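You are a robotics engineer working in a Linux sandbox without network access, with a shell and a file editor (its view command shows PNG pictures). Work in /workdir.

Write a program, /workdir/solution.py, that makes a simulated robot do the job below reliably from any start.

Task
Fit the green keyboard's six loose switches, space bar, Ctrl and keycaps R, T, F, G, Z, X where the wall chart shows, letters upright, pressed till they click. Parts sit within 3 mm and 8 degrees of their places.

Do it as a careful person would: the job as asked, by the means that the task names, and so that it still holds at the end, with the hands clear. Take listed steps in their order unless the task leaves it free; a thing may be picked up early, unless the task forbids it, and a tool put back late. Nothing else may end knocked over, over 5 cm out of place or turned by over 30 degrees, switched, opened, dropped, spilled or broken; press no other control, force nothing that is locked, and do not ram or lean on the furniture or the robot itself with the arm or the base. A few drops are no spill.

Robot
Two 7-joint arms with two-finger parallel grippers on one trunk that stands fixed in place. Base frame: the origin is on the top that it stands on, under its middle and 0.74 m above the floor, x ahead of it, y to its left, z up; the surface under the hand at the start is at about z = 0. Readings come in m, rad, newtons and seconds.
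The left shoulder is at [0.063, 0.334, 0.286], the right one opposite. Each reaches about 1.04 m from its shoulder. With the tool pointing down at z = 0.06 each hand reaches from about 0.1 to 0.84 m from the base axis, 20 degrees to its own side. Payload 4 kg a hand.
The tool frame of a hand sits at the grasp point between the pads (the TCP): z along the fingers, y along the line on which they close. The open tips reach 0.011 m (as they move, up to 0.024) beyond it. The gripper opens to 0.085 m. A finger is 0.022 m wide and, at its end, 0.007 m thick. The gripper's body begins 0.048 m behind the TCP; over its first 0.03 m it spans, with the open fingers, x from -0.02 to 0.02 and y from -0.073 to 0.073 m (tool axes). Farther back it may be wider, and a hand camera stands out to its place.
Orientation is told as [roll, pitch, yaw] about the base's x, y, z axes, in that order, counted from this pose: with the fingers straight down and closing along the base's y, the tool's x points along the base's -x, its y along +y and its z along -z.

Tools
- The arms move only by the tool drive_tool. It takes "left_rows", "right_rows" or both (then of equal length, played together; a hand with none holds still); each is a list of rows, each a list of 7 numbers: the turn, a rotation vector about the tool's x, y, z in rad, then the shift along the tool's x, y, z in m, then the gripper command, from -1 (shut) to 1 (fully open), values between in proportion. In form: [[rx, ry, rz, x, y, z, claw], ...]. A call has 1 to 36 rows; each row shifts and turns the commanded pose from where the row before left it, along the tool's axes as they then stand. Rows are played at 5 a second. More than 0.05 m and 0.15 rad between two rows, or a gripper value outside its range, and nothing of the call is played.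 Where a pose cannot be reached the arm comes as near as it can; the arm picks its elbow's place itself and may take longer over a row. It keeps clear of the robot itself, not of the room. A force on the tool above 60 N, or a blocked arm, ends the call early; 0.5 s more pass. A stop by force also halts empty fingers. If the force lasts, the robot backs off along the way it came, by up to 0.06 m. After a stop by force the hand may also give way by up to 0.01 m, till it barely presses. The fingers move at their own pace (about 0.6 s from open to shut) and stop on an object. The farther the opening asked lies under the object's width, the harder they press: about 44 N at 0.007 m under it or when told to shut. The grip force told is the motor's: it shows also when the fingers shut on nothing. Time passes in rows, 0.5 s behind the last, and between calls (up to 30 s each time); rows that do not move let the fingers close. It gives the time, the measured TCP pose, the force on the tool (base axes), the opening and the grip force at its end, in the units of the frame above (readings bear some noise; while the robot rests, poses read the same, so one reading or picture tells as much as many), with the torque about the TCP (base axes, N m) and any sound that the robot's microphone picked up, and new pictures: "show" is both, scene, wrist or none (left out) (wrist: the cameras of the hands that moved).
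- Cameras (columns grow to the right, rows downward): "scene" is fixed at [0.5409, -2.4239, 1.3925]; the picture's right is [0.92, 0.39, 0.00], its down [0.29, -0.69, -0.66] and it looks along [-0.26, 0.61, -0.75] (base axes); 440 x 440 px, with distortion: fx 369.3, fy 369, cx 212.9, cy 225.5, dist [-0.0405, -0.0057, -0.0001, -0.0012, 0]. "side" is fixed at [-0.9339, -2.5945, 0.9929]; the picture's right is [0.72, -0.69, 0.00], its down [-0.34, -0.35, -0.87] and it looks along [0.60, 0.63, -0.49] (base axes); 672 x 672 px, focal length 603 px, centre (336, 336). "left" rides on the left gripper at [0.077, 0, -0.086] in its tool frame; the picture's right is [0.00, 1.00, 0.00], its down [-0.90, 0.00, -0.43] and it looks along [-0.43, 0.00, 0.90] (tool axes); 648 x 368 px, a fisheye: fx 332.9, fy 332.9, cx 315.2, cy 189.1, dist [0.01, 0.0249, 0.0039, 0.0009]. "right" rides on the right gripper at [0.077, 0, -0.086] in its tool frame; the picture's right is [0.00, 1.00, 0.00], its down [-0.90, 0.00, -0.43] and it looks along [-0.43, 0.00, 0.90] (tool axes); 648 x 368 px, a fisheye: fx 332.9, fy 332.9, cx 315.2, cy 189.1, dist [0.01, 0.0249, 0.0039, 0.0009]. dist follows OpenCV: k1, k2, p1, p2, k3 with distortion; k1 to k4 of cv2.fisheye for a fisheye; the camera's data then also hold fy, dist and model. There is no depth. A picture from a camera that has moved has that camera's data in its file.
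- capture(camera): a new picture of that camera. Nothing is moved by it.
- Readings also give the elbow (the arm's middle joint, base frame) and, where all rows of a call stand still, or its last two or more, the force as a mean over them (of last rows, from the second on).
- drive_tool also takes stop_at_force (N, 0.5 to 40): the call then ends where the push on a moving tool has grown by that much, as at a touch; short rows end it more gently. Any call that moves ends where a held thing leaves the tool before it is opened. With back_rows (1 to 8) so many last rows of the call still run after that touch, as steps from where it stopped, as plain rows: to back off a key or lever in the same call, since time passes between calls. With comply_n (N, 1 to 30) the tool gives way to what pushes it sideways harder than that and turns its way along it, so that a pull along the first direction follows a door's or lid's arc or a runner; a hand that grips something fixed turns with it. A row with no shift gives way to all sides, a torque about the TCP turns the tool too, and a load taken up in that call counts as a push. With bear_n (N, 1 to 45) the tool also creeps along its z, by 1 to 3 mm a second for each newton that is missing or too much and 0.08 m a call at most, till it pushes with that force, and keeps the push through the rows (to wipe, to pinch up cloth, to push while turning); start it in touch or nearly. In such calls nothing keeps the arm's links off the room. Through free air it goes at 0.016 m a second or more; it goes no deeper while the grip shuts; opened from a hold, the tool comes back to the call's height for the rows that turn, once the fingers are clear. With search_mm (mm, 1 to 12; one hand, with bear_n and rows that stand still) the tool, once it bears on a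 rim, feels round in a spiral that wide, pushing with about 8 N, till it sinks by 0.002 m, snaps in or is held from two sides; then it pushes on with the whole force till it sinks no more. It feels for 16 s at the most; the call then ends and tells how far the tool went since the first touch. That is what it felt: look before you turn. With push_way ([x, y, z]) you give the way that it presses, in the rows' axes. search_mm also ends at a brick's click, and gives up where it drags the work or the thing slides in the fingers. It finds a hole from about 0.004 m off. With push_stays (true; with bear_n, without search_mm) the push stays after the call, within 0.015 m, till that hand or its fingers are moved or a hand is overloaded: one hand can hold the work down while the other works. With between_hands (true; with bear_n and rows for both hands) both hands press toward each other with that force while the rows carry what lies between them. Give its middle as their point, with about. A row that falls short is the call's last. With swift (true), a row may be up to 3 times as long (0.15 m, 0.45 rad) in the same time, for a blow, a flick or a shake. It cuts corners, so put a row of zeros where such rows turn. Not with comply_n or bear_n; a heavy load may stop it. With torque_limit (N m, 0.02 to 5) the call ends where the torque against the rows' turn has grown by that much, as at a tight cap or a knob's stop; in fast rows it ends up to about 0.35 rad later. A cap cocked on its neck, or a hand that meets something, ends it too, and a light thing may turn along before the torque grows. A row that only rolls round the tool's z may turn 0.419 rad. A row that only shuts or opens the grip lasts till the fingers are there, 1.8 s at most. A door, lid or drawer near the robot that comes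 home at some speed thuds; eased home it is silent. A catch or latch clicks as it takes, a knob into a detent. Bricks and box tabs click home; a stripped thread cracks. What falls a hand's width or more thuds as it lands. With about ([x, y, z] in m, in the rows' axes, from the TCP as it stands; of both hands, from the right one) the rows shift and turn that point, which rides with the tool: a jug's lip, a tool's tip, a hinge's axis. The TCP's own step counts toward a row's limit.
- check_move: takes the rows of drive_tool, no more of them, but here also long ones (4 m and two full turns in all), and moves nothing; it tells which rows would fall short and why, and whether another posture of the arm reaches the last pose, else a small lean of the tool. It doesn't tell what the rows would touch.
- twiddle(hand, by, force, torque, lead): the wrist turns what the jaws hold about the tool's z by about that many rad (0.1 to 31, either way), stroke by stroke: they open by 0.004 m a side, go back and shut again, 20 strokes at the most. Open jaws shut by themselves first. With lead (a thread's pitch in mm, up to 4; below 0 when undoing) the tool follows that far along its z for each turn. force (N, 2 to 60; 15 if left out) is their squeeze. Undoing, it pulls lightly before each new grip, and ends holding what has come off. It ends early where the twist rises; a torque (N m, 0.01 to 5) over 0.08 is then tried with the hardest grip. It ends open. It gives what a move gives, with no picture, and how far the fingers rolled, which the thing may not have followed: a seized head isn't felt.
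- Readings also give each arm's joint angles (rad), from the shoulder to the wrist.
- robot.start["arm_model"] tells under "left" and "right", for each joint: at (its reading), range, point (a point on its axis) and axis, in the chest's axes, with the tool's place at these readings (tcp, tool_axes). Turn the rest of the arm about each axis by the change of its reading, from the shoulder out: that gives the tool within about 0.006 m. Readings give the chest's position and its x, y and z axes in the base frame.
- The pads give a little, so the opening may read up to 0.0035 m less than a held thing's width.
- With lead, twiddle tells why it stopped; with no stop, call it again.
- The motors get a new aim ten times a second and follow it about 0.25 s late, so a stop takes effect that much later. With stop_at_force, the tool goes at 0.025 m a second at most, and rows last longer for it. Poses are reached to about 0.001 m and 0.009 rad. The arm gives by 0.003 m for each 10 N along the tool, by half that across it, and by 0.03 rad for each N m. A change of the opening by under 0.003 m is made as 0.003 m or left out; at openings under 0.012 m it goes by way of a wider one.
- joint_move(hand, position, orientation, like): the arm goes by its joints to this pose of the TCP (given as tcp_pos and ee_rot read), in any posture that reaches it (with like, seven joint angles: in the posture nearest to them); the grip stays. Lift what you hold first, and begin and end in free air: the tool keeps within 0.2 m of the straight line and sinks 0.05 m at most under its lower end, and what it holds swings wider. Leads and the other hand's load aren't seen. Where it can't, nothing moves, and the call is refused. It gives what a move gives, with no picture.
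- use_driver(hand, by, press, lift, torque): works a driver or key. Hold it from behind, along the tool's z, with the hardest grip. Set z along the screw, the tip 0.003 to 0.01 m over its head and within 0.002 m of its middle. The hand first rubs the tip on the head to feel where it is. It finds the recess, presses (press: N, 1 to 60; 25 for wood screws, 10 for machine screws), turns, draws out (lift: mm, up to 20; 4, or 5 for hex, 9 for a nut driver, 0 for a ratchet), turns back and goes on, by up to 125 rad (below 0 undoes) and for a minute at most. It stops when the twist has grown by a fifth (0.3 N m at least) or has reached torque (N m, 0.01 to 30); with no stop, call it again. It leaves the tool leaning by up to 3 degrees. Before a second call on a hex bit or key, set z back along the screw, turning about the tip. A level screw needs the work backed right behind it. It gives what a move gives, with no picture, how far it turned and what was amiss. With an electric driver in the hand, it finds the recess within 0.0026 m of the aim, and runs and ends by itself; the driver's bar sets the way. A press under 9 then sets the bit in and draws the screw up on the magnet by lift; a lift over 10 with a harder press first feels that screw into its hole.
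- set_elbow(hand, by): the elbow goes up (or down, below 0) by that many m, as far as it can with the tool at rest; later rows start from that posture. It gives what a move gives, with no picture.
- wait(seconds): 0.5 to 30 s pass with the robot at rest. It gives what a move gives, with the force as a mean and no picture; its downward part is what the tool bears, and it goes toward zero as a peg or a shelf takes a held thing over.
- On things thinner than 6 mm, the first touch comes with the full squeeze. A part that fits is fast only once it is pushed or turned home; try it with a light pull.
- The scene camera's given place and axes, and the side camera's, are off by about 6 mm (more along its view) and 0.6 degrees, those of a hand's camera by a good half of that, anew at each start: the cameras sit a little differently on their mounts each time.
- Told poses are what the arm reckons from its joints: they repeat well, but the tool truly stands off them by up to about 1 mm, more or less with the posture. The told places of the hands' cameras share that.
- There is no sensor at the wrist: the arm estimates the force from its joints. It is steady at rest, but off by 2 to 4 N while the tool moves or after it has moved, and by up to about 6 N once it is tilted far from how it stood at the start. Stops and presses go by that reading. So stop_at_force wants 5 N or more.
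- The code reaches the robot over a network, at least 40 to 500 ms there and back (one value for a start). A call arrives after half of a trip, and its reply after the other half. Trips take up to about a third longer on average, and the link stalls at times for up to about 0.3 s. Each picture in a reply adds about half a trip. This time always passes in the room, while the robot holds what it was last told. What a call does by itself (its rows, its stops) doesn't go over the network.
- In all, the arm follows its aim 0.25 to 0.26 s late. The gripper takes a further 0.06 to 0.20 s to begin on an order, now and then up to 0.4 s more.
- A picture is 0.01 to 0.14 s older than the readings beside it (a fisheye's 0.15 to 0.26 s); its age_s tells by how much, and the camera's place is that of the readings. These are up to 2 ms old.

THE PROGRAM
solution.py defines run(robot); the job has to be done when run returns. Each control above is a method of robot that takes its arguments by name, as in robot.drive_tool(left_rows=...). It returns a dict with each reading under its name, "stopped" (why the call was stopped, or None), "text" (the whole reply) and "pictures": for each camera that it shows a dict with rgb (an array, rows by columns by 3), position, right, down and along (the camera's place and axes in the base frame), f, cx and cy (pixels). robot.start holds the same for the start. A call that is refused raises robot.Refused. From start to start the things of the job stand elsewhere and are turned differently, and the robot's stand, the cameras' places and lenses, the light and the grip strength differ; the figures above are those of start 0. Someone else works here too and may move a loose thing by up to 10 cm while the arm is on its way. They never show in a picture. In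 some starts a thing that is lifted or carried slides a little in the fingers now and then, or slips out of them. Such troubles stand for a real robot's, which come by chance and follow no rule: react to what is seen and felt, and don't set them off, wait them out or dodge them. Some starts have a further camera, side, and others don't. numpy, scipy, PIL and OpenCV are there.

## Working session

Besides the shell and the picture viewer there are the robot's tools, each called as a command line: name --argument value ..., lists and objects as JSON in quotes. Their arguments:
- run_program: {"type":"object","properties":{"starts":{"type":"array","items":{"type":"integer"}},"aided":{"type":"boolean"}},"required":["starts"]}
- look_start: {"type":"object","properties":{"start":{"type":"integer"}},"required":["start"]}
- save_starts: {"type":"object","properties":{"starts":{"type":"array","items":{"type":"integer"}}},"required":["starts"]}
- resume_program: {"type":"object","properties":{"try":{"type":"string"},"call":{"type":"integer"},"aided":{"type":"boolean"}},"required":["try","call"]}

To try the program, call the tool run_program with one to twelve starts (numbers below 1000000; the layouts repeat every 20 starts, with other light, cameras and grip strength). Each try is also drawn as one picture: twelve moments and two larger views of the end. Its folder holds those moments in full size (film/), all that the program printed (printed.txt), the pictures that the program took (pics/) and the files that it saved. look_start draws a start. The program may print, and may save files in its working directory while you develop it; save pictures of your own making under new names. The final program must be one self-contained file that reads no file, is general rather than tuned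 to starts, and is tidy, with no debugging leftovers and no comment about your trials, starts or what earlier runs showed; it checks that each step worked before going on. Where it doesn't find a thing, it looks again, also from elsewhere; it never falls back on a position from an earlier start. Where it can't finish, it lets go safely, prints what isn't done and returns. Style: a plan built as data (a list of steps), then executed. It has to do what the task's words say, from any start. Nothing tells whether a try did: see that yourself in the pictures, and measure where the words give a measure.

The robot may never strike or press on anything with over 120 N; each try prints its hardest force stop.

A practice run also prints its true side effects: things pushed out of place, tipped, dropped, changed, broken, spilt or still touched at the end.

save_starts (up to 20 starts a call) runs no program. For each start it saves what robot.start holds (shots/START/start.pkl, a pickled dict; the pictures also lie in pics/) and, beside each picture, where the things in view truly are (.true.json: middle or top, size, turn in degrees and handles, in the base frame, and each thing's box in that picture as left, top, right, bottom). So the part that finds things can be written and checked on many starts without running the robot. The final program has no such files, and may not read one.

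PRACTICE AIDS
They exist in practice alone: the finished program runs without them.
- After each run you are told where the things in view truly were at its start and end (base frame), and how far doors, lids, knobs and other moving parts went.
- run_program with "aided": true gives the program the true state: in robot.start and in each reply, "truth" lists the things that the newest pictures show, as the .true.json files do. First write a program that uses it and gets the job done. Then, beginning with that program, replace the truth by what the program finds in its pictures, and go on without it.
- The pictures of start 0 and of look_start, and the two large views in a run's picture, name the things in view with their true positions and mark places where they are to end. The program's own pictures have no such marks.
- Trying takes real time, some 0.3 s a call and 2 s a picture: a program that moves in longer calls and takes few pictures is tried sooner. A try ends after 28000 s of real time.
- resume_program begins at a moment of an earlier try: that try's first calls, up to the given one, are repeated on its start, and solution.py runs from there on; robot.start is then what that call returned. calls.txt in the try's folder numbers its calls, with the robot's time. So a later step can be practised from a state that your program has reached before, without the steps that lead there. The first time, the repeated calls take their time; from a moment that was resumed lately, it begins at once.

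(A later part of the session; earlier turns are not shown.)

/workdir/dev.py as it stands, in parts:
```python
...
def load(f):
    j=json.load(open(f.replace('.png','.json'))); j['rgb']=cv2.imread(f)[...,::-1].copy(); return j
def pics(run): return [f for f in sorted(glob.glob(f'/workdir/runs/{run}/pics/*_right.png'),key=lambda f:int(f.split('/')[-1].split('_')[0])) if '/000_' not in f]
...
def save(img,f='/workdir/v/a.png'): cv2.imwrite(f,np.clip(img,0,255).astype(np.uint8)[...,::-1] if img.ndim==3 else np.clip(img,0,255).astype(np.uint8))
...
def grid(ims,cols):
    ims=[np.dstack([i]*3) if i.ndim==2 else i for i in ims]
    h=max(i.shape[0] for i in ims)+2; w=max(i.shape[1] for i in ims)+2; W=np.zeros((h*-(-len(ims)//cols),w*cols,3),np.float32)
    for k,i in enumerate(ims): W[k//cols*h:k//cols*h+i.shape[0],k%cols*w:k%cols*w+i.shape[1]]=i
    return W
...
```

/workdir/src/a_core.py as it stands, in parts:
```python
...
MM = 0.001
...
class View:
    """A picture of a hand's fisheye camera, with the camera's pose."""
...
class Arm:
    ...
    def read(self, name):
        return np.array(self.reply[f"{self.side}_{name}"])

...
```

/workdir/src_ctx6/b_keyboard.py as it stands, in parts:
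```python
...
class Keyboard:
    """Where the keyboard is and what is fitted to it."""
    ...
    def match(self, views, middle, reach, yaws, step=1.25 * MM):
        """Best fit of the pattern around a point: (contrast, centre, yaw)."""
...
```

run_program --starts '[131,132,133,134,135,136,137,138,139,140,141,142]' --aided true

```text
start 131: the program ran to its end; ended at 601 s after 319 calls; force stops 0; side effects: none; picture: runs/027_start131/film.png
truly, at the start (base frame, m): red key switch middle [0.36, 0.095, 0.01], turned -129.0 degrees; red key switch middle [0.358, 0.06, 0.01], turned -107.0 degrees; red key switch middle [0.357, 0.027, 0.01], turned -96.0 degrees; red key switch middle [0.393, 0.092, 0.01], turned -80.0 degrees; brown key switch middle [0.391, 0.061, 0.01], turned -83.0 degrees; brown key switch middle [0.389, 0.025, 0.01], turned -85.0 degrees; letter keycap middle [0.339, 0.262, 0.009], turned -73.0 degrees; letter keycap middle [0.336, 0.226, 0.009], turned -99.0 degrees; letter keycap middle [0.334, 0.193, 0.009], turned -78.0 degrees; letter keycap middle [0.374, 0.259, 0.009], turned -93.0 degrees; letter keycap middle [0.373, 0.224, 0.009], turned -77.0 degrees; letter keycap middle [0.368, 0.188, 0.009], turned -84.0 degrees; space bar middle [0.206, -0.15, 0.005], turned 56.0 degrees; control keycap middle [0.415, -0.033, 0.005], turned -72.0 degrees; kettle lid middle [0.561, 0.454, 0.215], turned to -0.0 degrees (shut 0.0, open 82.0); kettle middle [0.56, 0.426, 0.114], turned -90.0 degrees
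truly, at the end (base frame, m): red key switch middle [0.324, 0.075, 0.006], turned -111.0 degrees; red key switch middle [0.266, 0.075, 0.019], turned -85.0 degrees; red key switch middle [0.348, 0.034, 0.01], turned -96.0 degrees; red key switch middle [0.393, 0.094, 0.01], turned -80.0 degrees; brown key switch middle [0.391, 0.063, 0.01], turned -83.0 degrees; brown key switch middle [0.268, 0.094, 0.02], turned -98.0 degrees; letter keycap middle [0.339, 0.264, 0.009], turned -73.0 degrees; letter keycap middle [0.336, 0.228, 0.009], turned -99.0 degrees; letter keycap middle [0.343, 0.2, 0.009], turned -100.0 degrees; letter keycap middle [0.261, 0.196, 0.026], turned -87.0 degrees; letter keycap middle [0.292, 0.239, 0.005], turned -87.0 degrees; letter keycap middle [0.371, 0.192, 0.009], turned -88.0 degrees; space bar middle [0.267, -0.098, 0.005], turned 62.0 degrees; control keycap middle [0.415, -0.033, 0.005], turned -72.0 degrees; home key socket middle [0.27, 0.0, 0.007], slid to -0.0 (shut 0.0, open 0.0); page up key socket middle [0.251, -0.001, 0.007], slid to -0.0 (shut 0.0, open 0.0)
truly, parts that move: kettle lid turns from 0 (shut) to 82 (open) degrees: -0 at the start, -0 to -0 on the way, -0 at the end; desk fan vanes turns from 0 (shut) to 180 (open) degrees: 0 at the start, 0 to 0 on the way, 0 at the end; volume down button slides from 0 (shut) to 2 (open) mm: -0 at the start, -0 to -0 on the way, -0 at the end; page down key socket slides from 0 (shut) to 0 (open) mm: -0 at the start, -0 to -0 on the way, -0 at the end; page up key socket slides from 0 (shut) to 0 (open) mm: -0 at the start, -0 to -0 on the way, -0 at the end; switch stem slides from 0 (shut) to 3 (open) mm: -0 at the start, -0 to -0 on the way, -0 at the end; back key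 socket slides from 0 (shut) to 0 (open) mm: -0 at the start, -0 to -0 on the way, -0 at the end; backslash key socket slides from 0 (shut) to 0 (open) mm: -0 at the start, -0 to -0 on the way, -0 at the end
fit the X keycap: something is in the fingers' way
All parts are fitted.

start 132: the program ran to its end; ended at 517 s after 277 calls; force stops 0; side effects: none; picture: runs/027_start132/film.png
truly, at the start (base frame, m): red key switch middle [0.336, 0.031, 0.01], turned -123.0 degrees; red key switch middle [0.337, -0.004, 0.01], turned -102.0 degrees; red key switch middle [0.339, -0.036, 0.01], turned -91.0 degrees; red key switch middle [0.368, 0.031, 0.01], turned -74.0 degrees; brown key switch middle [0.369, 0.0, 0.01], turned -77.0 degrees; brown key switch middle [0.371, -0.036, 0.01], turned -79.0 degrees; letter keycap middle [0.338, 0.173, 0.009], turned -69.0 degrees; letter keycap middle [0.337, 0.137, 0.009], turned -94.0 degrees; letter keycap middle [0.338, 0.105, 0.009], turned -73.0 degrees; letter keycap middle [0.373, 0.173, 0.009], turned -89.0 degrees; letter keycap middle [0.374, 0.138, 0.009], turned -73.0 degrees; letter keycap middle [0.373, 0.102, 0.009], turned -79.0 degrees; space bar middle [0.222, -0.207, 0.005], turned -157.0 degrees; control keycap middle [0.176, -0.128, 0.005], turned -36.0 degrees; kettle lid middle [0.561, 0.404, 0.215], turned to -0.0 degrees (shut 0.0, open 82.0); lid middle [0.66, 0.2, 0.21], turned -90.0 degrees
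truly, at the end (base frame, m): red key switch middle [0.336, 0.031, 0.01], turned -124.0 degrees; red key switch middle [0.294, 0.062, 0.008], turned 111.0 degrees; red key switch middle [0.248, -0.004, 0.019], turned -101.0 degrees; red key switch middle [0.367, 0.03, 0.01], turned -75.0 degrees; brown key switch middle [0.302, -0.03, 0.006], turned -104.0 degrees; brown key switch middle [0.371, -0.035, 0.01], turned -80.0 degrees; letter keycap middle [0.293, 0.141, 0.005], turned -61.0 degrees; letter keycap middle [0.36, 0.155, 0.009], turned 55.0 degrees; letter keycap middle [0.335, 0.103, 0.009], turned -80.0 degrees; letter keycap middle [0.333, 0.164, 0.009], turned -83.0 degrees; letter keycap middle [0.373, 0.14, 0.009], turned -75.0 degrees; letter keycap middle [0.334, 0.143, 0.012], turned 7.0 degrees; space bar middle [0.25, -0.216, 0.005], turned -156.0 degrees; control keycap middle [0.176, -0.128, 0.005], turned -36.0 degrees; home key socket middle [0.27, -0.05, 0.007], slid to -0.0 (shut 0.0, open 0.0); page up key socket middle [0.251, -0.051, 0.007], slid to -0.0 (shut 0.0, open 0.0)
truly, parts that move: kettle lid turns from 0 (shut) to 82 (open) degrees: -0 at the start, -0 to -0 on the way, -0 at the end; desk fan vanes turns from 0 (shut) to 180 (open) degrees: 0 at the start, 0 to 0 on the way, 0 at the end; page up key socket slides from 0 (shut) to 0 (open) mm: -0 at the start, -0 to -0 on the way, -0 at the end; page down key socket slides from 0 (shut) to 0 (open) mm: -0 at the start, -0 to -0 on the way, -0 at the end; back key socket slides from 0 (shut) to 0 (open) mm: -0 at the start, -0 to -0 on the way, -0 at the end; backslash key socket slides from 0 (shut) to 0 (open) mm: -0 at the start, -0 to -0 on the way, -0 at the end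; quote key socket slides from 0 (shut) to 0 (open) mm: -0 at the start, -0 to -0 on the way, -0 at the end; open bracket key socket slides from 0 (shut) to 0 (open) mm: -0 at the start, -0 to -0 on the way, -0 at the end
fit the Space keycap: the right arm stopped: stopped in row 5 (right hand): the held thing left the tool
All parts are fitted.

start 133: the program ran to its end; ended at 448 s after 268 calls; force stops 0; side effects: none; picture: runs/027_start133/film.png
truly, at the start (base frame, m): red key switch middle [0.385, 0.054, 0.01], turned -122.0 degrees; red key switch middle [0.386, 0.02, 0.01], turned -101.0 degrees; red key switch middle [0.389, -0.013, 0.01], turned -90.0 degrees; red key switch middle [0.417, 0.055, 0.01], turned -73.0 degrees; brown key switch middle [0.419, 0.025, 0.01], turned -76.0 degrees; brown key switch middle [0.421, -0.012, 0.01], turned -78.0 degrees; letter keycap middle [0.383, 0.237, 0.009], turned -61.0 degrees; letter keycap middle [0.387, 0.201, 0.009], turned -87.0 degrees; letter keycap middle [0.392, 0.169, 0.009], turned -66.0 degrees; letter keycap middle [0.418, 0.241, 0.009], turned -81.0 degrees; letter keycap middle [0.423, 0.207, 0.009], turned -66.0 degrees; letter keycap middle [0.426, 0.171, 0.009], turned -72.0 degrees; space bar middle [0.397, -0.151, 0.005], turned -40.0 degrees; control keycap middle [0.233, -0.24, 0.005], turned 151.0 degrees; kettle lid middle [0.611, 0.404, 0.215], turned to -0.0 degrees (shut 0.0, open 82.0); mug middle [0.375, 0.355, 0.048], turned -105.0 degrees
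truly, at the end (base frame, m): red key switch middle [0.343, 0.049, 0.008], turned -98.0 degrees; red key switch middle [0.353, 0.031, 0.008], turned -15.0 degrees; red key switch middle [0.347, -0.047, 0.008], turned 93.0 degrees; red key switch middle [0.417, 0.055, 0.01], turned -73.0 degrees; brown key switch middle [0.419, 0.025, 0.01], turned -76.0 degrees; brown key switch middle [0.398, 0.019, 0.012], turned -91.0 degrees; letter keycap middle [0.383, 0.233, 0.009], turned -62.0 degrees; letter keycap middle [0.386, 0.197, 0.009], turned -88.0 degrees; letter keycap middle [0.344, 0.163, 0.005], turned -85.0 degrees; letter keycap middle [0.417, 0.236, 0.012], turned 126.0 degrees; letter keycap middle [0.336, 0.196, 0.005], turned -78.0 degrees; letter keycap middle [0.307, 0.171, 0.026], turned -87.0 degrees; space bar middle [0.275, 0.048, 0.026], turned -68.0 degrees; control keycap middle [0.233, -0.24, 0.005], turned 151.0 degrees; home key socket middle [0.32, -0.05, 0.007], slid to -0.0 (shut 0.0, open 0.0); page up key socket middle [0.301, -0.051, 0.007], slid to -0.0 (shut 0.0, open 0.0)
truly, parts that move: kettle lid turns from 0 (shut) to 82 (open) degrees: -0 at the start, -0 to -0 on the way, -0 at the end; back key socket slides from 0 (shut) to 0 (open) mm: -0 at the start, -0 to -0 on the way, -0 at the end; home key socket slides from 0 (shut) to 0 (open) mm: -0 at the start, -0 to -0 on the way, -0 at the end; desk fan vanes turns from 0 (shut) to 180 (open) degrees: 0 at the start, 0 to 0 on the way, 0 at the end; right key socket slides from 0 (shut) to 0 (open) mm: -0 at the start, -0 to -0 on the way, -0 at the end; end key socket slides from 0 (shut) to 0 (open) mm: -0 at the start, -0 to -0 on the way, -0 at the end; quote key socket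 slides from 0 (shut) to 0 (open) mm: -0 at the start, -0 to -0 on the way, -0 at the end; close bracket key socket slides from 0 (shut) to 0 (open) mm: -0 at the start, -0 to -0 on the way, -0 at the end
fit the G keycap: the jaws did not close on the part
All parts are fitted.

start 134: the program ran to its end; ended at 486 s after 296 calls; force stops 0; side effects: none; picture: runs/027_start134/film.png
truly, at the start (base frame, m): red key switch middle [0.388, 0.019, 0.01], turned -118.0 degrees; red key switch middle [0.392, -0.015, 0.01], turned -96.0 degrees; red key switch middle [0.398, -0.047, 0.01], turned -85.0 degrees; red key switch middle [0.42, 0.023, 0.01], turned -69.0 degrees; brown key switch middle [0.424, -0.008, 0.01], turned -72.0 degrees; brown key switch middle [0.429, -0.044, 0.01], turned -74.0 degrees; letter keycap middle [0.381, 0.169, 0.009], turned -70.0 degrees; letter keycap middle [0.379, 0.133, 0.009], turned -96.0 degrees; letter keycap middle [0.379, 0.101, 0.009], turned -75.0 degrees; letter keycap middle [0.416, 0.168, 0.009], turned -90.0 degrees; letter keycap middle [0.416, 0.133, 0.009], turned -75.0 degrees; letter keycap middle [0.414, 0.097, 0.009], turned -81.0 degrees; space bar middle [0.349, -0.217, 0.005], turned 128.0 degrees; control keycap middle [0.365, -0.129, 0.005], turned 86.0 degrees; kettle lid middle [0.611, 0.354, 0.215], turned to -0.0 degrees (shut 0.0, open 82.0); rechargeable battery middle [0.53, -0.252, 0.007], turned -82.0 degrees
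truly, at the end (base frame, m): red key switch middle [0.349, -0.009, 0.008], turned -85.0 degrees; red key switch middle [0.393, -0.013, 0.01], turned -97.0 degrees; red key switch middle [0.398, -0.047, 0.01], turned -84.0 degrees; red key switch middle [0.42, 0.023, 0.01], turned -69.0 degrees; brown key switch middle [0.361, -0.067, 0.006], turned -77.0 degrees; brown key switch middle [0.392, -0.033, 0.01], turned -88.0 degrees; letter keycap middle [0.384, 0.171, 0.012], turned -82.0 degrees; letter keycap middle [0.381, 0.136, 0.009], turned -97.0 degrees; letter keycap middle [0.351, 0.063, 0.005], turned 103.0 degrees; letter keycap middle [0.336, 0.134, 0.005], turned 165.0 degrees; letter keycap middle [0.418, 0.135, 0.009], turned -75.0 degrees; letter keycap middle [0.271, 0.118, 0.037], turned -87.0 degrees; space bar middle [0.349, -0.217, 0.005], turned 128.0 degrees; control keycap middle [0.298, 0.001, 0.02], turned 179.0 degrees; home key socket middle [0.32, -0.1, 0.007], slid to -0.0 (shut 0.0, open 0.0); page up key socket middle [0.301, -0.101, 0.007], slid to -0.0 (shut 0.0, open 0.0)
truly, parts that move: kettle lid turns from 0 (shut) to 82 (open) degrees: -0 at the start, -0 to -0 on the way, -0 at the end; home key socket slides from 0 (shut) to 0 (open) mm: -0 at the start, -0 to -0 on the way, -0 at the end; right key socket slides from 0 (shut) to 0 (open) mm: -0 at the start, -0 to -0 on the way, -0 at the end; end key socket slides from 0 (shut) to 0 (open) mm: -0 at the start, -0 to -0 on the way, -0 at the end; back key socket slides from 0 (shut) to 0 (open) mm: -0 at the start, -0 to -0 on the way, -0 at the end; backslash key socket slides from 0 (shut) to 0 (open) mm: -0 at the start, -0 to -0 on the way, -0 at the end; quote key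 socket slides from 0 (shut) to 0 (open) mm: -0 at the start, -0 to -0 on the way, -0 at the end; close bracket key socket slides from 0 (shut) to 0 (open) mm: -0 at the start, -0 to -0 on the way, -0 at the end
fit the R keycap: something is in the fingers' way
All parts are fitted.

start 135: the program ran to its end; ended at 428 s after 265 calls; force stops 0; side effects: none; picture: runs/027_start135/film.png
truly, at the start (base frame, m): red key switch middle [0.4, -0.013, 0.01], turned -132.0 degrees; red key switch middle [0.396, -0.048, 0.01], turned -110.0 degrees; red key switch middle [0.394, -0.08, 0.01], turned -99.0 degrees; red key switch middle [0.433, -0.018, 0.01], turned -83.0 degrees; brown key switch middle [0.429, -0.048, 0.01], turned -86.0 degrees; brown key switch middle [0.425, -0.084, 0.01], turned -88.0 degrees; letter keycap middle [0.389, 0.162, 0.009], turned -73.0 degrees; letter keycap middle [0.386, 0.126, 0.009], turned -99.0 degrees; letter keycap middle [0.384, 0.094, 0.009], turned -78.0 degrees; letter keycap middle [0.424, 0.159, 0.009], turned -93.0 degrees; letter keycap middle [0.423, 0.124, 0.009], turned -77.0 degrees; letter keycap middle [0.418, 0.088, 0.009], turned -84.0 degrees; space bar middle [0.287, -0.212, 0.005], turned 65.0 degrees; control keycap middle [0.324, -0.347, 0.005], turned 83.0 degrees; kettle lid middle [0.611, 0.355, 0.215], turned to -0.0 degrees (shut 0.0, open 82.0); lid middle [0.71, 0.15, 0.21], turned -90.0 degrees
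truly, at the end (base frame, m): red key switch middle [0.356, -0.04, 0.008], turned -54.0 degrees; red key switch middle [0.344, -0.02, 0.006], turned -97.0 degrees; red key switch middle [0.394, -0.08, 0.01], turned -99.0 degrees; red key switch middle [0.433, -0.017, 0.01], turned -83.0 degrees; brown key switch middle [0.358, -0.082, 0.006], turned -89.0 degrees; brown key switch middle [0.426, -0.084, 0.01], turned -88.0 degrees; letter keycap middle [0.389, 0.162, 0.009], turned -73.0 degrees; letter keycap middle [0.3, 0.084, 0.026], turned -98.0 degrees; letter keycap middle [0.326, 0.094, 0.025], turned -93.0 degrees; letter keycap middle [0.416, 0.165, 0.009], turned -91.0 degrees; letter keycap middle [0.31, 0.139, 0.027], turned -120.0 degrees; letter keycap middle [0.419, 0.089, 0.009], turned -84.0 degrees; space bar middle [0.287, -0.212, 0.005], turned 65.0 degrees; control keycap middle [0.21, 0.075, 0.01], turned -85.0 degrees; home key socket middle [0.32, -0.1, 0.007], slid to -0.0 (shut 0.0, open 0.0); page up key socket middle [0.301, -0.101, 0.007], slid to -0.0 (shut 0.0, open 0.0)
truly, parts that move: kettle lid turns from 0 (shut) to 82 (open) degrees: -0 at the start, -0 to -0 on the way, -0 at the end; home key socket slides from 0 (shut) to 0 (open) mm: -0 at the start, -0 to -0 on the way, -0 at the end; right key socket slides from 0 (shut) to 0 (open) mm: -0 at the start, -0 to -0 on the way, -0 at the end; end key socket slides from 0 (shut) to 0 (open) mm: -0 at the start, -0 to -0 on the way, -0 at the end; back key socket slides from 0 (shut) to 0 (open) mm: -0 at the start, -0 to -0 on the way, -0 at the end; quote key socket slides from 0 (shut) to 0 (open) mm: -0 at the start, -0 to -0 on the way, -0 at the end; close bracket key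 socket slides from 0 (shut) to 0 (open) mm: -0 at the start, -0 to -0 on the way, -0 at the end; switch stem slides from 0 (shut) to 3 (open) mm: -0 at the start, -0 to -0 on the way, -0 at the end
fit the red switch on =: the jaws did not close on the part
All parts are fitted.

start 136: the program ran to its end; ended at 498 s after 313 calls; force stops 0; side effects: none; picture: runs/027_start136/film.png
truly, at the start (base frame, m): red key switch middle [0.339, 0.054, 0.01], turned -119.0 degrees; red key switch middle [0.342, 0.02, 0.01], turned -97.0 degrees; red key switch middle [0.347, -0.012, 0.01], turned -86.0 degrees; red key switch middle [0.371, 0.057, 0.01], turned -70.0 degrees; brown key switch middle [0.374, 0.027, 0.01], turned -73.0 degrees; brown key switch middle [0.379, -0.009, 0.01], turned -75.0 degrees; letter keycap middle [0.339, 0.207, 0.009], turned -69.0 degrees; letter keycap middle [0.338, 0.171, 0.009], turned -95.0 degrees; letter keycap middle [0.339, 0.139, 0.009], turned -74.0 degrees; letter keycap middle [0.374, 0.207, 0.009], turned -89.0 degrees; letter keycap middle [0.375, 0.172, 0.009], turned -73.0 degrees; letter keycap middle [0.373, 0.136, 0.009], turned -80.0 degrees; space bar middle [0.243, -0.214, 0.005], turned -173.0 degrees; control keycap middle [0.352, -0.099, 0.005], turned 108.0 degrees; kettle lid middle [0.561, 0.404, 0.215], turned to -0.0 degrees (shut 0.0, open 82.0); kettle middle [0.56, 0.376, 0.114], turned -90.0 degrees
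truly, at the end (base frame, m): red key switch middle [0.337, 0.055, 0.01], turned -118.0 degrees; red key switch middle [0.302, 0.003, 0.008], turned -101.0 degrees; red key switch middle [0.25, -0.028, 0.019], turned -76.0 degrees; red key switch middle [0.371, 0.059, 0.01], turned -70.0 degrees; brown key switch middle [0.343, 0.004, 0.01], turned -77.0 degrees; brown key switch middle [0.379, -0.007, 0.01], turned -75.0 degrees; letter keycap middle [0.344, 0.208, 0.012], turned -91.0 degrees; letter keycap middle [0.34, 0.171, 0.009], turned -95.0 degrees; letter keycap middle [0.27, 0.135, 0.028], turned 3.0 degrees; letter keycap middle [0.301, 0.16, 0.005], turned -94.0 degrees; letter keycap middle [0.271, 0.192, 0.025], turned -11.0 degrees; letter keycap middle [0.375, 0.136, 0.009], turned -80.0 degrees; space bar middle [0.219, 0.02, 0.024], turned -112.0 degrees; control keycap middle [0.352, -0.099, 0.005], turned 108.0 degrees; home key socket middle [0.27, -0.05, 0.007], slid to -0.0 (shut 0.0, open 0.0); page up key socket middle [0.251, -0.051, 0.007], slid to -0.0 (shut 0.0, open 0.0)
truly, parts that move: kettle lid turns from 0 (shut) to 82 (open) degrees: -0 at the start, -0 to -0 on the way, -0 at the end; desk fan vanes turns from 0 (shut) to 180 (open) degrees: 0 at the start, 0 to 0 on the way, 0 at the end; page up key socket slides from 0 (shut) to 0 (open) mm: -0 at the start, -0 to -0 on the way, -0 at the end; page down key socket slides from 0 (shut) to 0 (open) mm: -0 at the start, -0 to -0 on the way, -0 at the end; switch stem slides from 0 (shut) to 3 (open) mm: -0 at the start, -0 to -0 on the way, -0 at the end; back key socket slides from 0 (shut) to 0 (open) mm: -0 at the start, -0 to -0 on the way, -0 at the end; home key socket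 slides from 0 (shut) to 0 (open) mm: -0 at the start, -0 to -0 on the way, -0 at the end; quote key socket slides from 0 (shut) to 0 (open) mm: -0 at the start, -0 to -0 on the way, -0 at the end
fit the R keycap: the jaws did not close on the part
All parts are fitted.

start 137: the program ran to its end; ended at 545 s after 294 calls; force stops 0; side effects: none; picture: runs/027_start137/film.png
truly, at the start (base frame, m): red key switch middle [0.387, 0.049, 0.01], turned -107.0 degrees; red key switch middle [0.397, 0.016, 0.01], turned -85.0 degrees; red key switch middle [0.409, -0.015, 0.01], turned -74.0 degrees; red key switch middle [0.418, 0.058, 0.01], turned -58.0 degrees; brown key switch middle [0.427, 0.029, 0.01], turned -61.0 degrees; brown key switch middle [0.439, -0.005, 0.01], turned -63.0 degrees; letter keycap middle [0.376, 0.257, 0.009], turned -67.0 degrees; letter keycap middle [0.376, 0.221, 0.009], turned -93.0 degrees; letter keycap middle [0.378, 0.189, 0.009], turned -72.0 degrees; letter keycap middle [0.411, 0.258, 0.009], turned -87.0 degrees; letter keycap middle [0.413, 0.223, 0.009], turned -72.0 degrees; letter keycap middle [0.412, 0.187, 0.009], turned -78.0 degrees; space bar middle [0.337, -0.144, 0.005], turned -49.0 degrees; control keycap middle [0.228, -0.138, 0.005], turned 26.0 degrees; kettle lid middle [0.611, 0.454, 0.215], turned to -0.0 degrees (shut 0.0, open 82.0); kettle switch middle [0.514, 0.402, 0.038], turned to 0.0 degrees (shut 0.0, open 14.0)
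truly, at the end (base frame, m): red key switch middle [0.386, 0.05, 0.01], turned -106.0 degrees; red key switch middle [0.395, 0.016, 0.012], turned -83.0 degrees; red key switch middle [0.409, -0.014, 0.01], turned -74.0 degrees; red key switch middle [0.355, 0.037, 0.006], turned -76.0 degrees; brown key switch middle [0.299, 0.066, 0.019], turned -22.0 degrees; brown key switch middle [0.439, -0.005, 0.01], turned -63.0 degrees; letter keycap middle [0.377, 0.255, 0.009], turned -82.0 degrees; letter keycap middle [0.374, 0.212, 0.009], turned -76.0 degrees; letter keycap middle [0.373, 0.191, 0.009], turned -88.0 degrees; letter keycap middle [0.382, 0.232, 0.013], turned -46.0 degrees; letter keycap middle [0.412, 0.221, 0.009], turned -72.0 degrees; letter keycap middle [0.251, 0.231, 0.029], turned -87.0 degrees; space bar middle [0.337, -0.144, 0.005], turned -49.0 degrees; control keycap middle [0.239, 0.211, 0.022], turned -46.0 degrees; home key socket middle [0.32, 0.0, 0.007], slid to -0.0 (shut 0.0, open 0.0); page up key socket middle [0.301, -0.001, 0.007], slid to -0.0 (shut 0.0, open 0.0)
truly, parts that move: kettle lid turns from 0 (shut) to 82 (open) degrees: -0 at the start, -0 to -0 on the way, -0 at the end; kettle switch turns from 0 (shut) to 14 (open) degrees: 0 at the start, 0 to 0 on the way, 0 at the end; home key socket slides from 0 (shut) to 0 (open) mm: -0 at the start, -0 to -0 on the way, -0 at the end; page up key socket slides from 0 (shut) to 0 (open) mm: -0 at the start, -0 to -0 on the way, -0 at the end; volume down button slides from 0 (shut) to 2 (open) mm: -0 at the start, -0 to -0 on the way, -0 at the end; right key socket slides from 0 (shut) to 0 (open) mm: -0 at the start, -0 to -0 on the way, -0 at the end; end key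 socket slides from 0 (shut) to 0 (open) mm: -0 at the start, -0 to -0 on the way, -0 at the end; back key socket slides from 0 (shut) to 0 (open) mm: -0 at the start, -0 to -0 on the way, -0 at the end
fit the R keycap: something is in the fingers' way
All parts are fitted.

start 138: the program ran to its end; ended at 151 s after 53 calls; force stops 0; side effects: none; picture: runs/027_start138/film.png
truly, at the start (base frame, m): red key switch middle [0.376, 0.145, 0.01], turned -125.0 degrees; red key switch middle [0.376, 0.111, 0.01], turned -103.0 degrees; red key switch middle [0.378, 0.078, 0.01], turned -92.0 degrees; red key switch middle [0.408, 0.145, 0.01], turned -75.0 degrees; brown key switch middle [0.409, 0.114, 0.01], turned -79.0 degrees; brown key switch middle [0.409, 0.078, 0.01], turned -81.0 degrees; letter keycap middle [0.379, 0.301, 0.009], turned -63.0 degrees; letter keycap middle [0.382, 0.265, 0.009], turned -89.0 degrees; letter keycap middle [0.385, 0.233, 0.009], turned -68.0 degrees; letter keycap middle [0.414, 0.304, 0.009], turned -83.0 degrees; letter keycap middle [0.418, 0.269, 0.009], turned -68.0 degrees; letter keycap middle [0.42, 0.233, 0.009], turned -74.0 degrees; space bar middle [0.303, -0.205, 0.005], turned -21.0 degrees; control keycap middle [0.223, -0.022, 0.005], turned 141.0 degrees; kettle lid middle [0.611, 0.505, 0.215], turned to -0.0 degrees (shut 0.0, open 82.0); mug middle [0.375, 0.455, 0.048], turned -105.0 degrees
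truly, at the end (base frame, m): red key switch middle [0.376, 0.145, 0.01], turned -125.0 degrees; red key switch middle [0.376, 0.111, 0.01], turned -103.0 degrees; red key switch middle [0.378, 0.078, 0.01], turned -92.0 degrees; red key switch middle [0.408, 0.145, 0.01], turned -75.0 degrees; brown key switch middle [0.409, 0.114, 0.01], turned -79.0 degrees; brown key switch middle [0.409, 0.078, 0.01], turned -81.0 degrees; letter keycap middle [0.379, 0.301, 0.009], turned -63.0 degrees; letter keycap middle [0.382, 0.265, 0.009], turned -89.0 degrees; letter keycap middle [0.385, 0.233, 0.009], turned -68.0 degrees; letter keycap middle [0.414, 0.304, 0.009], turned -83.0 degrees; letter keycap middle [0.418, 0.269, 0.009], turned -68.0 degrees; letter keycap middle [0.42, 0.233, 0.009], turned -74.0 degrees; space bar middle [0.303, -0.205, 0.005], turned -21.0 degrees; control keycap middle [0.223, -0.022, 0.005], turned 141.0 degrees; home key socket middle [0.32, 0.05, 0.007], slid to -0.0 (shut 0.0, open 0.0); page up key socket middle [0.301, 0.049, 0.007], slid to -0.0 (shut 0.0, open 0.0)
truly, parts that move: kettle lid turns from 0 (shut) to 82 (open) degrees: -0 at the start, -0 to -0 on the way, -0 at the end; home key socket slides from 0 (shut) to 0 (open) mm: -0 at the start, -0 to -0 on the way, -0 at the end; page up key socket slides from 0 (shut) to 0 (open) mm: -0 at the start, -0 to -0 on the way, -0 at the end; channel down button slides from 0 (shut) to 2 (open) mm: -0 at the start, -0 to -0 on the way, -0 at the end; volume down button slides from 0 (shut) to 2 (open) mm: -0 at the start, -0 to -0 on the way, -0 at the end; right key socket slides from 0 (shut) to 0 (open) mm: -0 at the start, -0 to -0 on the way, -0 at the end; end key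 socket slides from 0 (shut) to 0 (open) mm: -0 at the start, -0 to -0 on the way, -0 at the end; comma key socket slides from 0 (shut) to 0 (open) mm: -0 at the start, -0 to -0 on the way, -0 at the end
study the table: the keyboard is no longer where it was
study the table: the keyboard is no longer where it was
study the table: the keyboard is no longer where it was
study the table: the keyboard is no longer where it was
Not done: study the table; fit the parts

start 139: the program ran to its end; ended at 531 s after 276 calls; force stops 0; side effects: none; picture: runs/027_start139/film.png
truly, at the start (base frame, m): red key switch middle [0.326, 0.062, 0.01], turned -124.0 degrees; red key switch middle [0.327, 0.027, 0.01], turned -102.0 degrees; red key switch middle [0.329, -0.005, 0.01], turned -91.0 degrees; red key switch middle [0.359, 0.062, 0.01], turned -74.0 degrees; brown key switch middle [0.359, 0.031, 0.01], turned -78.0 degrees; brown key switch middle [0.361, -0.005, 0.01], turned -80.0 degrees; letter keycap middle [0.337, 0.202, 0.009], turned -73.0 degrees; letter keycap middle [0.333, 0.166, 0.009], turned -99.0 degrees; letter keycap middle [0.331, 0.134, 0.009], turned -78.0 degrees; letter keycap middle [0.372, 0.199, 0.009], turned -93.0 degrees; letter keycap middle [0.37, 0.164, 0.009], turned -78.0 degrees; letter keycap middle [0.365, 0.128, 0.009], turned -84.0 degrees; space bar middle [0.319, -0.215, 0.005], turned -83.0 degrees; control keycap middle [0.208, -0.175, 0.005], turned -127.0 degrees; kettle lid middle [0.561, 0.404, 0.215], turned to -0.0 degrees (shut 0.0, open 82.0); keycap middle [0.47, -0.03, 0.028], turned -81.0 degrees
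truly, at the end (base frame, m): red key switch middle [0.335, 0.056, 0.012], turned -170.0 degrees; red key switch middle [0.324, 0.029, 0.01], turned -99.0 degrees; red key switch middle [0.296, 0.007, 0.008], turned -103.0 degrees; red key switch middle [0.364, 0.063, 0.01], turned -98.0 degrees; brown key switch middle [0.337, 0.016, 0.012], turned -106.0 degrees; brown key switch middle [0.361, -0.004, 0.01], turned -80.0 degrees; letter keycap middle [0.341, 0.202, 0.009], turned -84.0 degrees; letter keycap middle [0.303, 0.155, 0.005], turned 17.0 degrees; letter keycap middle [0.333, 0.132, 0.009], turned -78.0 degrees; letter keycap middle [0.268, 0.148, 0.026], turned -93.0 degrees; letter keycap middle [0.339, 0.174, 0.009], turned -46.0 degrees; letter keycap middle [0.368, 0.127, 0.009], turned -84.0 degrees; space bar middle [0.312, -0.206, 0.005], turned -85.0 degrees; control keycap middle [0.208, -0.175, 0.005], turned -127.0 degrees; home key socket middle [0.27, -0.05, 0.007], slid to -0.0 (shut 0.0, open 0.0); page up key socket middle [0.251, -0.051, 0.007], slid to -0.0 (shut 0.0, open 0.0)
truly, parts that move: kettle lid turns from 0 (shut) to 82 (open) degrees: -0 at the start, -0 to -0 on the way, -0 at the end; desk fan vanes turns from 0 (shut) to 180 (open) degrees: 0 at the start, 0 to 0 on the way, 0 at the end; page up key socket slides from 0 (shut) to 0 (open) mm: -0 at the start, -0 to -0 on the way, -0 at the end; page down key socket slides from 0 (shut) to 0 (open) mm: -0 at the start, -0 to -0 on the way, -0 at the end; back key socket slides from 0 (shut) to 0 (open) mm: -0 at the start, -0 to -0 on the way, -0 at the end; backslash key socket slides from 0 (shut) to 0 (open) mm: -0 at the start, -0 to -0 on the way, -0 at the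 end; quote key socket slides from 0 (shut) to 0 (open) mm: -0 at the start, -0 to -0 on the way, -0 at the end; open bracket key socket slides from 0 (shut) to 0 (open) mm: -0 at the start, -0 to -0 on the way, -0 at the end
fit the R keycap: something is in the fingers' way
All parts are fitted.

start 140: the program ran to its end; ended at 377 s after 244 calls; force stops 0; side effects: none; picture: runs/027_start140/film.png
truly, at the start (base frame, m): red key switch middle [0.388, 0.069, 0.01], turned -118.0 degrees; red key switch middle [0.392, 0.035, 0.01], turned -96.0 degrees; red key switch middle [0.398, 0.003, 0.01], turned -85.0 degrees; red key switch middle [0.42, 0.073, 0.01], turned -69.0 degrees; brown key switch middle [0.424, 0.042, 0.01], turned -72.0 degrees; brown key switch middle [0.429, 0.006, 0.01], turned -74.0 degrees; letter keycap middle [0.384, 0.22, 0.009], turned -73.0 degrees; letter keycap middle [0.38, 0.184, 0.009], turned -99.0 degrees; letter keycap middle [0.379, 0.151, 0.009], turned -78.0 degrees; letter keycap middle [0.419, 0.217, 0.009], turned -93.0 degrees; letter keycap middle [0.417, 0.182, 0.009], turned -77.0 degrees; letter keycap middle [0.413, 0.146, 0.009], turned -84.0 degrees; space bar middle [0.442, -0.115, 0.005], turned -39.0 degrees; control keycap middle [0.331, -0.145, 0.005], turned 2.0 degrees; kettle lid middle [0.611, 0.404, 0.215], turned to -0.0 degrees (shut 0.0, open 82.0); kettle switch middle [0.514, 0.352, 0.038], turned to 0.0 degrees (shut 0.0, open 14.0)
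truly, at the end (base frame, m): red key switch middle [0.387, 0.069, 0.01], turned -123.0 degrees; red key switch middle [0.39, 0.039, 0.01], turned -85.0 degrees; red key switch middle [0.398, 0.004, 0.01], turned -86.0 degrees; red key switch middle [0.421, 0.073, 0.01], turned -69.0 degrees; brown key switch middle [0.402, 0.021, 0.012], turned 34.0 degrees; brown key switch middle [0.43, 0.007, 0.01], turned -74.0 degrees; letter keycap middle [0.384, 0.22, 0.009], turned -73.0 degrees; letter keycap middle [0.38, 0.18, 0.009], turned -100.0 degrees; letter keycap middle [0.379, 0.152, 0.009], turned -78.0 degrees; letter keycap middle [0.418, 0.21, 0.009], turned -98.0 degrees; letter keycap middle [0.415, 0.183, 0.009], turned -79.0 degrees; letter keycap middle [0.311, 0.161, 0.029], turned -90.0 degrees; space bar middle [0.395, -0.066, 0.005], turned -52.0 degrees; control keycap middle [0.331, -0.145, 0.005], turned 2.0 degrees; home key socket middle [0.32, -0.05, 0.007], slid to -0.0 (shut 0.0, open 0.0); page up key socket middle [0.301, -0.051, 0.007], slid to -0.0 (shut 0.0, open 0.0)
truly, parts that move: kettle lid turns from 0 (shut) to 82 (open) degrees: -0 at the start, -0 to -0 on the way, -0 at the end; kettle switch turns from 0 (shut) to 14 (open) degrees: 0 at the start, 0 to 0 on the way, 0 at the end; desk fan vanes turns from 0 (shut) to 180 (open) degrees: 0 at the start, 0 to 0 on the way, 0 at the end; right key socket slides from 0 (shut) to 0 (open) mm: -0 at the start, -0 to -0 on the way, -0 at the end; end key socket slides from 0 (shut) to 0 (open) mm: -0 at the start, -0 to -0 on the way, -0 at the end; switch stem slides from 0 (shut) to 3 (open) mm: -0 at the start, -0 to -0 on the way, -0 at the end; back key socket slides from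 0 (shut) to 0 (open) mm: -0 at the start, -0 to -0 on the way, -0 at the end; backslash key socket slides from 0 (shut) to 0 (open) mm: -0 at the start, -0 to -0 on the way, -0 at the end
fit the red switch on Back: the jaws did not close on the part
All parts are fitted.

start 141: the program ran to its end; ended at 422 s after 280 calls; force stops 0; side effects: none; picture: runs/027_start141/film.png
truly, at the start (base frame, m): red key switch middle [0.394, 0.019, 0.01], turned -123.0 degrees; red key switch middle [0.395, -0.016, 0.01], turned -101.0 degrees; red key switch middle [0.399, -0.048, 0.01], turned -90.0 degrees; red key switch middle [0.426, 0.02, 0.01], turned -73.0 degrees; brown key switch middle [0.428, -0.011, 0.01], turned -76.0 degrees; brown key switch middle [0.43, -0.047, 0.01], turned -79.0 degrees; letter keycap middle [0.382, 0.187, 0.009], turned -65.0 degrees; letter keycap middle [0.383, 0.151, 0.009], turned -91.0 degrees; letter keycap middle [0.385, 0.118, 0.009], turned -70.0 degrees; letter keycap middle [0.416, 0.189, 0.009], turned -85.0 degrees; letter keycap middle [0.42, 0.154, 0.009], turned -70.0 degrees; letter keycap middle [0.42, 0.118, 0.009], turned -76.0 degrees; space bar middle [0.383, -0.214, 0.005], turned 96.0 degrees; control keycap middle [0.274, -0.163, 0.005], turned -98.0 degrees; kettle lid middle [0.611, 0.354, 0.215], turned to -0.0 degrees (shut 0.0, open 82.0); keycap middle [0.52, -0.08, 0.028], turned -81.0 degrees
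truly, at the end (base frame, m): red key switch middle [0.394, 0.022, 0.01], turned -123.0 degrees; red key switch middle [0.348, -0.007, 0.008], turned -49.0 degrees; red key switch middle [0.349, -0.066, 0.008], turned 88.0 degrees; red key switch middle [0.427, 0.023, 0.01], turned -73.0 degrees; brown key switch middle [0.387, -0.043, 0.01], turned -84.0 degrees; brown key switch middle [0.402, -0.039, 0.01], turned -84.0 degrees; letter keycap middle [0.389, 0.188, 0.009], turned -83.0 degrees; letter keycap middle [0.337, 0.116, 0.005], turned -89.0 degrees; letter keycap middle [0.358, 0.115, 0.008], turned -90.0 degrees; letter keycap middle [0.42, 0.188, 0.009], turned -86.0 degrees; letter keycap middle [0.319, 0.148, 0.025], turned -59.0 degrees; letter keycap middle [0.422, 0.117, 0.009], turned -77.0 degrees; space bar middle [0.297, -0.051, 0.019], turned 92.0 degrees; control keycap middle [0.274, -0.163, 0.005], turned -98.0 degrees; home key socket middle [0.32, -0.1, 0.007], slid to -0.0 (shut 0.0, open 0.0); page up key socket middle [0.301, -0.101, 0.007], slid to -0.0 (shut 0.0, open 0.0)
truly, parts that move: kettle lid turns from 0 (shut) to 82 (open) degrees: -0 at the start, -0 to -0 on the way, -0 at the end; home key socket slides from 0 (shut) to 0 (open) mm: -0 at the start, -0 to -0 on the way, -0 at the end; right key socket slides from 0 (shut) to 0 (open) mm: -0 at the start, -0 to -0 on the way, -0 at the end; end key socket slides from 0 (shut) to 0 (open) mm: -0 at the start, -0 to -0 on the way, -0 at the end; back key socket slides from 0 (shut) to 0 (open) mm: -0 at the start, -0 to -0 on the way, -0 at the end; quote key socket slides from 0 (shut) to 0 (open) mm: -0 at the start, -0 to -0 on the way, -0 at the end; close bracket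 key socket slides from 0 (shut) to 0 (open) mm: -0 at the start, -0 to -0 on the way, -0 at the end; switch stem slides from 0 (shut) to 3 (open) mm: -0 at the start, -0 to -0 on the way, -0 at the end
fit the R keycap: something is in the fingers' way
All parts are fitted.

start 142: the program ran to its end; ended at 577 s after 317 calls; force stops 0; side effects: none; picture: runs/027_start142/film.png
truly, at the start (base frame, m): red key switch middle [0.332, 0.058, 0.01], turned -121.0 degrees; red key switch middle [0.334, 0.023, 0.01], turned -100.0 degrees; red key switch middle [0.337, -0.009, 0.01], turned -89.0 degrees; red key switch middle [0.364, 0.059, 0.01], turned -72.0 degrees; brown key switch middle [0.366, 0.029, 0.01], turned -75.0 degrees; brown key switch middle [0.369, -0.007, 0.01], turned -77.0 degrees; letter keycap middle [0.341, 0.223, 0.009], turned -72.0 degrees; letter keycap middle [0.338, 0.187, 0.009], turned -98.0 degrees; letter keycap middle [0.337, 0.155, 0.009], turned -77.0 degrees; letter keycap middle [0.376, 0.221, 0.009], turned -92.0 degrees; letter keycap middle [0.375, 0.186, 0.009], turned -77.0 degrees; letter keycap middle [0.371, 0.15, 0.009], turned -83.0 degrees; space bar middle [0.264, -0.179, 0.005], turned 64.0 degrees; control keycap middle [0.188, -0.232, 0.005], turned -57.0 degrees; kettle lid middle [0.561, 0.404, 0.215], turned to -0.0 degrees (shut 0.0, open 82.0); lid middle [0.66, 0.2, 0.21], turned -90.0 degrees
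truly, at the end (base frame, m): red key switch middle [0.292, 0.061, 0.009], turned -141.0 degrees; red key switch middle [0.324, 0.024, 0.01], turned -95.0 degrees; red key switch middle [0.295, -0.016, 0.008], turned -1.0 degrees; red key switch middle [0.364, 0.061, 0.01], turned -72.0 degrees; brown key switch middle [0.304, 0.009, 0.008], turned -61.0 degrees; brown key switch middle [0.369, -0.006, 0.01], turned -78.0 degrees; letter keycap middle [0.347, 0.223, 0.009], turned -88.0 degrees; letter keycap middle [0.341, 0.186, 0.009], turned -98.0 degrees; letter keycap middle [0.288, 0.144, 0.005], turned -92.0 degrees; letter keycap middle [0.379, 0.224, 0.012], turned -135.0 degrees; letter keycap middle [0.378, 0.185, 0.009], turned -77.0 degrees; letter keycap middle [0.187, 0.164, 0.021], turned 179.0 degrees; space bar middle [0.264, -0.179, 0.005], turned 64.0 degrees; control keycap middle [0.219, 0.089, 0.026], turned -93.0 degrees; home key socket middle [0.27, -0.05, 0.007], slid to -0.0 (shut 0.0, open 0.0); page up key socket middle [0.251, -0.051, 0.007], slid to -0.0 (shut 0.0, open 0.0)
truly, parts that move: kettle lid turns from 0 (shut) to 82 (open) degrees: -0 at the start, -0 to -0 on the way, -0 at the end; desk fan vanes turns from 0 (shut) to 180 (open) degrees: 0 at the start, 0 to 0 on the way, 0 at the end; page down key socket slides from 0 (shut) to 0 (open) mm: -0 at the start, -0 to -0 on the way, -0 at the end; page up key socket slides from 0 (shut) to 0 (open) mm: -0 at the start, -0 to -0 on the way, -0 at the end; back key socket slides from 0 (shut) to 0 (open) mm: -0 at the start, -0 to -0 on the way, -0 at the end; backslash key socket slides from 0 (shut) to 0 (open) mm: -0 at the start, -0 to -0 on the way, -0 at the end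; quote key socket slides from 0 (shut) to 0 (open) mm: -0 at the start, -0 to -0 on the way, -0 at the end; open bracket key socket slides from 0 (shut) to 0 (open) mm: -0 at the start, -0 to -0 on the way, -0 at the end
fit the R keycap: something is in the fingers' way
All parts are fitted.
```

```bash
cd /workdir; cat runs/027_start138/log.txt | cut -c1-200 | head; sed -n 130,240p src/b_keyboard.py; cat > /tmp/l.py <<'E'
exec(open('/workdir/dev.py').read())
P=pics('027_start138')
V=[View(load(P[n])) for n in range(5,11)]
save(grid([v.rgb for v in V],2))
kb=Keyboard()
s,c,y=kb.match([V[0]],np.array([0.275,0.19,0]),0.05,np.arange(-5,6)*0.02+0.05); print(s,c,y); kb.centre,kb.yaw=c,y
for vs in ([V[1]],[V[2]],[V[3]],[V[4]],[V[5]],V[-3:]): print(kb.match(vs,kb.centre,10*MM,[kb.yaw]))
E
python /tmp/l.py
```

```text
#5 kb 0.14995107 [274.  191.1  13.9] 0.03999999999999938
#10 TROUBLE the keyboard is no longer where it was [277.7 100.4  44.3] 
#18 kb 0.15638891 [274.  191.2  13.9] 0.03999999999999938
#23 TROUBLE the keyboard is no longer where it was [277.5 101.4  43.9] 
#28 kb 0.15056655 [274.  191.1  13.9] 0.03999999999999938
#33 TROUBLE the keyboard is no longer where it was [277.4 101.7  44.1] 
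#41 kb 0.14929055 [274.  191.2  13.9] 0.03999999999999938
#42 off turn [-0.013  0.    -0.002]
#46 TROUBLE the keyboard is no longer where it was [278.5 101.9  44.2] 
                  (RIM, brightness, 0.5, 0.7 * squares(set(KEYS) - self.sockets, HOUSING_HALF) - rim),
                  (STEM - MM, redness, 0.3, 3 * squares(self.bare_stems(), 2.2 * MM)))
        whole = np.ones(grid.shape[:2])
        return [(height, feature, limit, contrast(pattern.astype(np.float32), whole, 6 * MM / step, 9))
                for height, feature, limit, pattern in layers]

    def match(self, views, middle, reach, yaws, step=1.25 * MM):
        """Best fit of the pattern around a point: (contrast, centre, yaw)."""
        layers = self.patterns(step)
        size = reach + float(np.hypot(*RIM_OUTER)) + 10 * MM
        images = []
        for height, feature, limit, _ in layers:
            rgb, seen = mosaic(views, patch(at_height(middle, self.centre[2] + height), 0, size, size, step))
            images.append(contrast(feature(rgb), seen, 6 * MM / step, limit))
        rows, columns = layers[0][3].shape
        spare, half = round(reach / step), len(seen) // 2
        best = (-np.inf,)
        for yaw in yaws:
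            warp = cv2.getRotationMatrix2D((half, half), -np.degrees(yaw), 1)
            warp[:, 2] += np.array([columns // 2, rows // 2]) + spare - half
            turned = [cv2.warpAffine(image, warp, (columns + 2 * spare, rows + 2 * spare))
                      for image in images + [seen.astype(np.float32)]]
            score = sum(cv2.matchTemplate(image, layer[3], cv2.TM_CCORR)
                        for image, layer in zip(turned, layers))
            _, top, _, (column, row) = cv2.minMaxLoc(score)
            if top > best[0]:
                shown = turned[-1][row:row + rows, column:column + columns]
                energy = sum((layer[3] ** 2 * shown).sum() for layer in layers)
                shift = spin(yaw) @ [(spare - row) * step, (spare - column) * step, 0]
                best = (top, top / (energy + 300), at_height(middle, self.centre[2]) + shift, yaw)
        return best[1:]

    def socket_edges(self, view, reach):
        """Rims of the empty sockets in a view: own points, own normals, offsets found."""
        ring, outward = outline(SOCKET_HALF, SOCKET_HALF, 3)
        points = np.concatenate([KEYS[name] + ring for name in sorted(self.sockets)])
        normals = np.tile(outward, (len(self.sockets), 1))
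        placed = self.to_base(points)
        offsets, rise = find_edges(view, placed, normals @ spin(self.yaw).T, reach,
                                   lambda rgb: np.sqrt(rgb[..., 0] + 5))
        rays = placed - view.place
        good = view.shows(placed) & (rise > 0.04) & (np.hypot(*rays[:, :2].T) < -1.2 * rays[:, 2])
        return points[good], normals[good], offsets[good]

    def stem_offsets(self, view, reach):
        """Red stems in a view, in the same form as socket_edges."""
        points, normals, offsets = [], [], []
        for name in self.bare_stems():
            middle = self.key(name, STEM - 1.5 * MM)
            grid = patch(middle, self.yaw, reach + 3 * MM, reach + 3 * MM, 0.3 * MM)
            if apart(middle, view.place) > view.place[2] - middle[2] or not view.shows(grid).all():
                continue
            red = redness(view.sample(grid))
            red = cv2.GaussianBlur(red - np.median(red), (0, 0), 1.5)
            if red.max() > 0.3:
                weight = np.maximum(red - 0.4 * red.max(), 0)
                found = (grid * weight[..., None]).sum((0, 1)) / weight.sum()
                points += [KEYS[name]] * 2
                normals += [[1.0, 0, 0], [0, 1.0, 0]]
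                offsets += list(self.to_own(found)[:2] - KEYS[name][:2])
        return np.reshape(points, (-1, 3)), np.reshape(normals, (-1, 3)), np.array(offsets)

    def refine(self, view, marks, reaches=(4 * MM, 2 * MM, 1.2 * MM)):
        """Fit the pose to socket_edges or stem_offsets, if enough of them agree; tells whether they do."""
        before, agree = (self.centre, self.yaw), False
        for reach in reaches:
            points, normals, offsets = marks(view, reach)
            agree = len(points) >= 12
            if not agree:
                break
            (dx, dy, turn, _), misfit = rigid_step(points, normals, offsets, reach / 6)
            self.centre, self.yaw = self.to_base(np.array([dx, dy, 0])), self.yaw + turn
            agree = np.mean(np.abs(misfit) < 0.6 * MM) > 0.6
        if not agree:
            self.centre, self.yaw = before
        return agree


def calibrate(views, keyboard):
    """Find how the camera sits on its mount from views of the sockets, whose height is known.

    Also sets the keyboard's pose.
    """
    def measure(view, reach):
        points, normals, offsets = keyboard.socket_edges(view, reach)
        found = keyboard.to_base(points + offsets[:, None] * normals)
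        pixels = view.project(found)
        along = view.project(found + np.cross(normals, UP) @ spin(keyboard.yaw).T * 1e-4) - pixels
        return points, pixels, along[:, ::-1] * [1, -1] / np.linalg.norm(along, axis=1)[:, None]

    def misfit(x):
        keyboard.centre, keyboard.yaw = at_height(x[6:8], keyboard.centre[2]), x[8]
        return np.concatenate([((view.correct(x[:6]).project(keyboard.to_base(points)) - pixels) * across).sum(1)
                               for view, (points, pixels, across) in zip(views, marks)])

    x = np.array([*np.zeros(6), *keyboard.centre[:2], keyboard.yaw])
    marks = []
    for view in views:
        _, keyboard.centre, keyboard.yaw = keyboard.match([view], x[6:8], 20 * MM, x[8] + np.arange(-2, 3) * 0.02)
        keyboard.refine(view, keyboard.socket_edges)
        marks.append(measure(view, 1.5 * MM))
    for _ in range(3):
        x = least_squares(misfit, x, loss="cauchy", f_scale=0.5, x_scale=MM).x
        left = misfit(x)
        marks = [measure(view, 1.0 * MM) for view in views]
    if len(left) < 60 * len(views) or np.median(np.abs(left)) > 0.5:
        raise Trouble("the camera's views of the sockets do not agree")
    return x[:6]
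0.14969464 [0.27 0.19 0.01] 0.05
(np.float32(0.14698578), array([0.28, 0.19, 0.01]), np.float64(0.05))
(np.float32(0.2491137), array([0.27, 0.19, 0.01]), np.float64(0.05))
(np.float32(0.14755791), array([0.27, 0.19, 0.01]), np.float64(0.05))
(np.float32(0.18362196), array([0.28, 0.19, 0.01]), np.float64(0.05))
(np.float32(0.09986061), array([0.28, 0.19, 0.01]), np.float64(0.05))
(np.float32(0.07967319), array([0.27, 0.19, 0.01]), np.float64(0.05))
```

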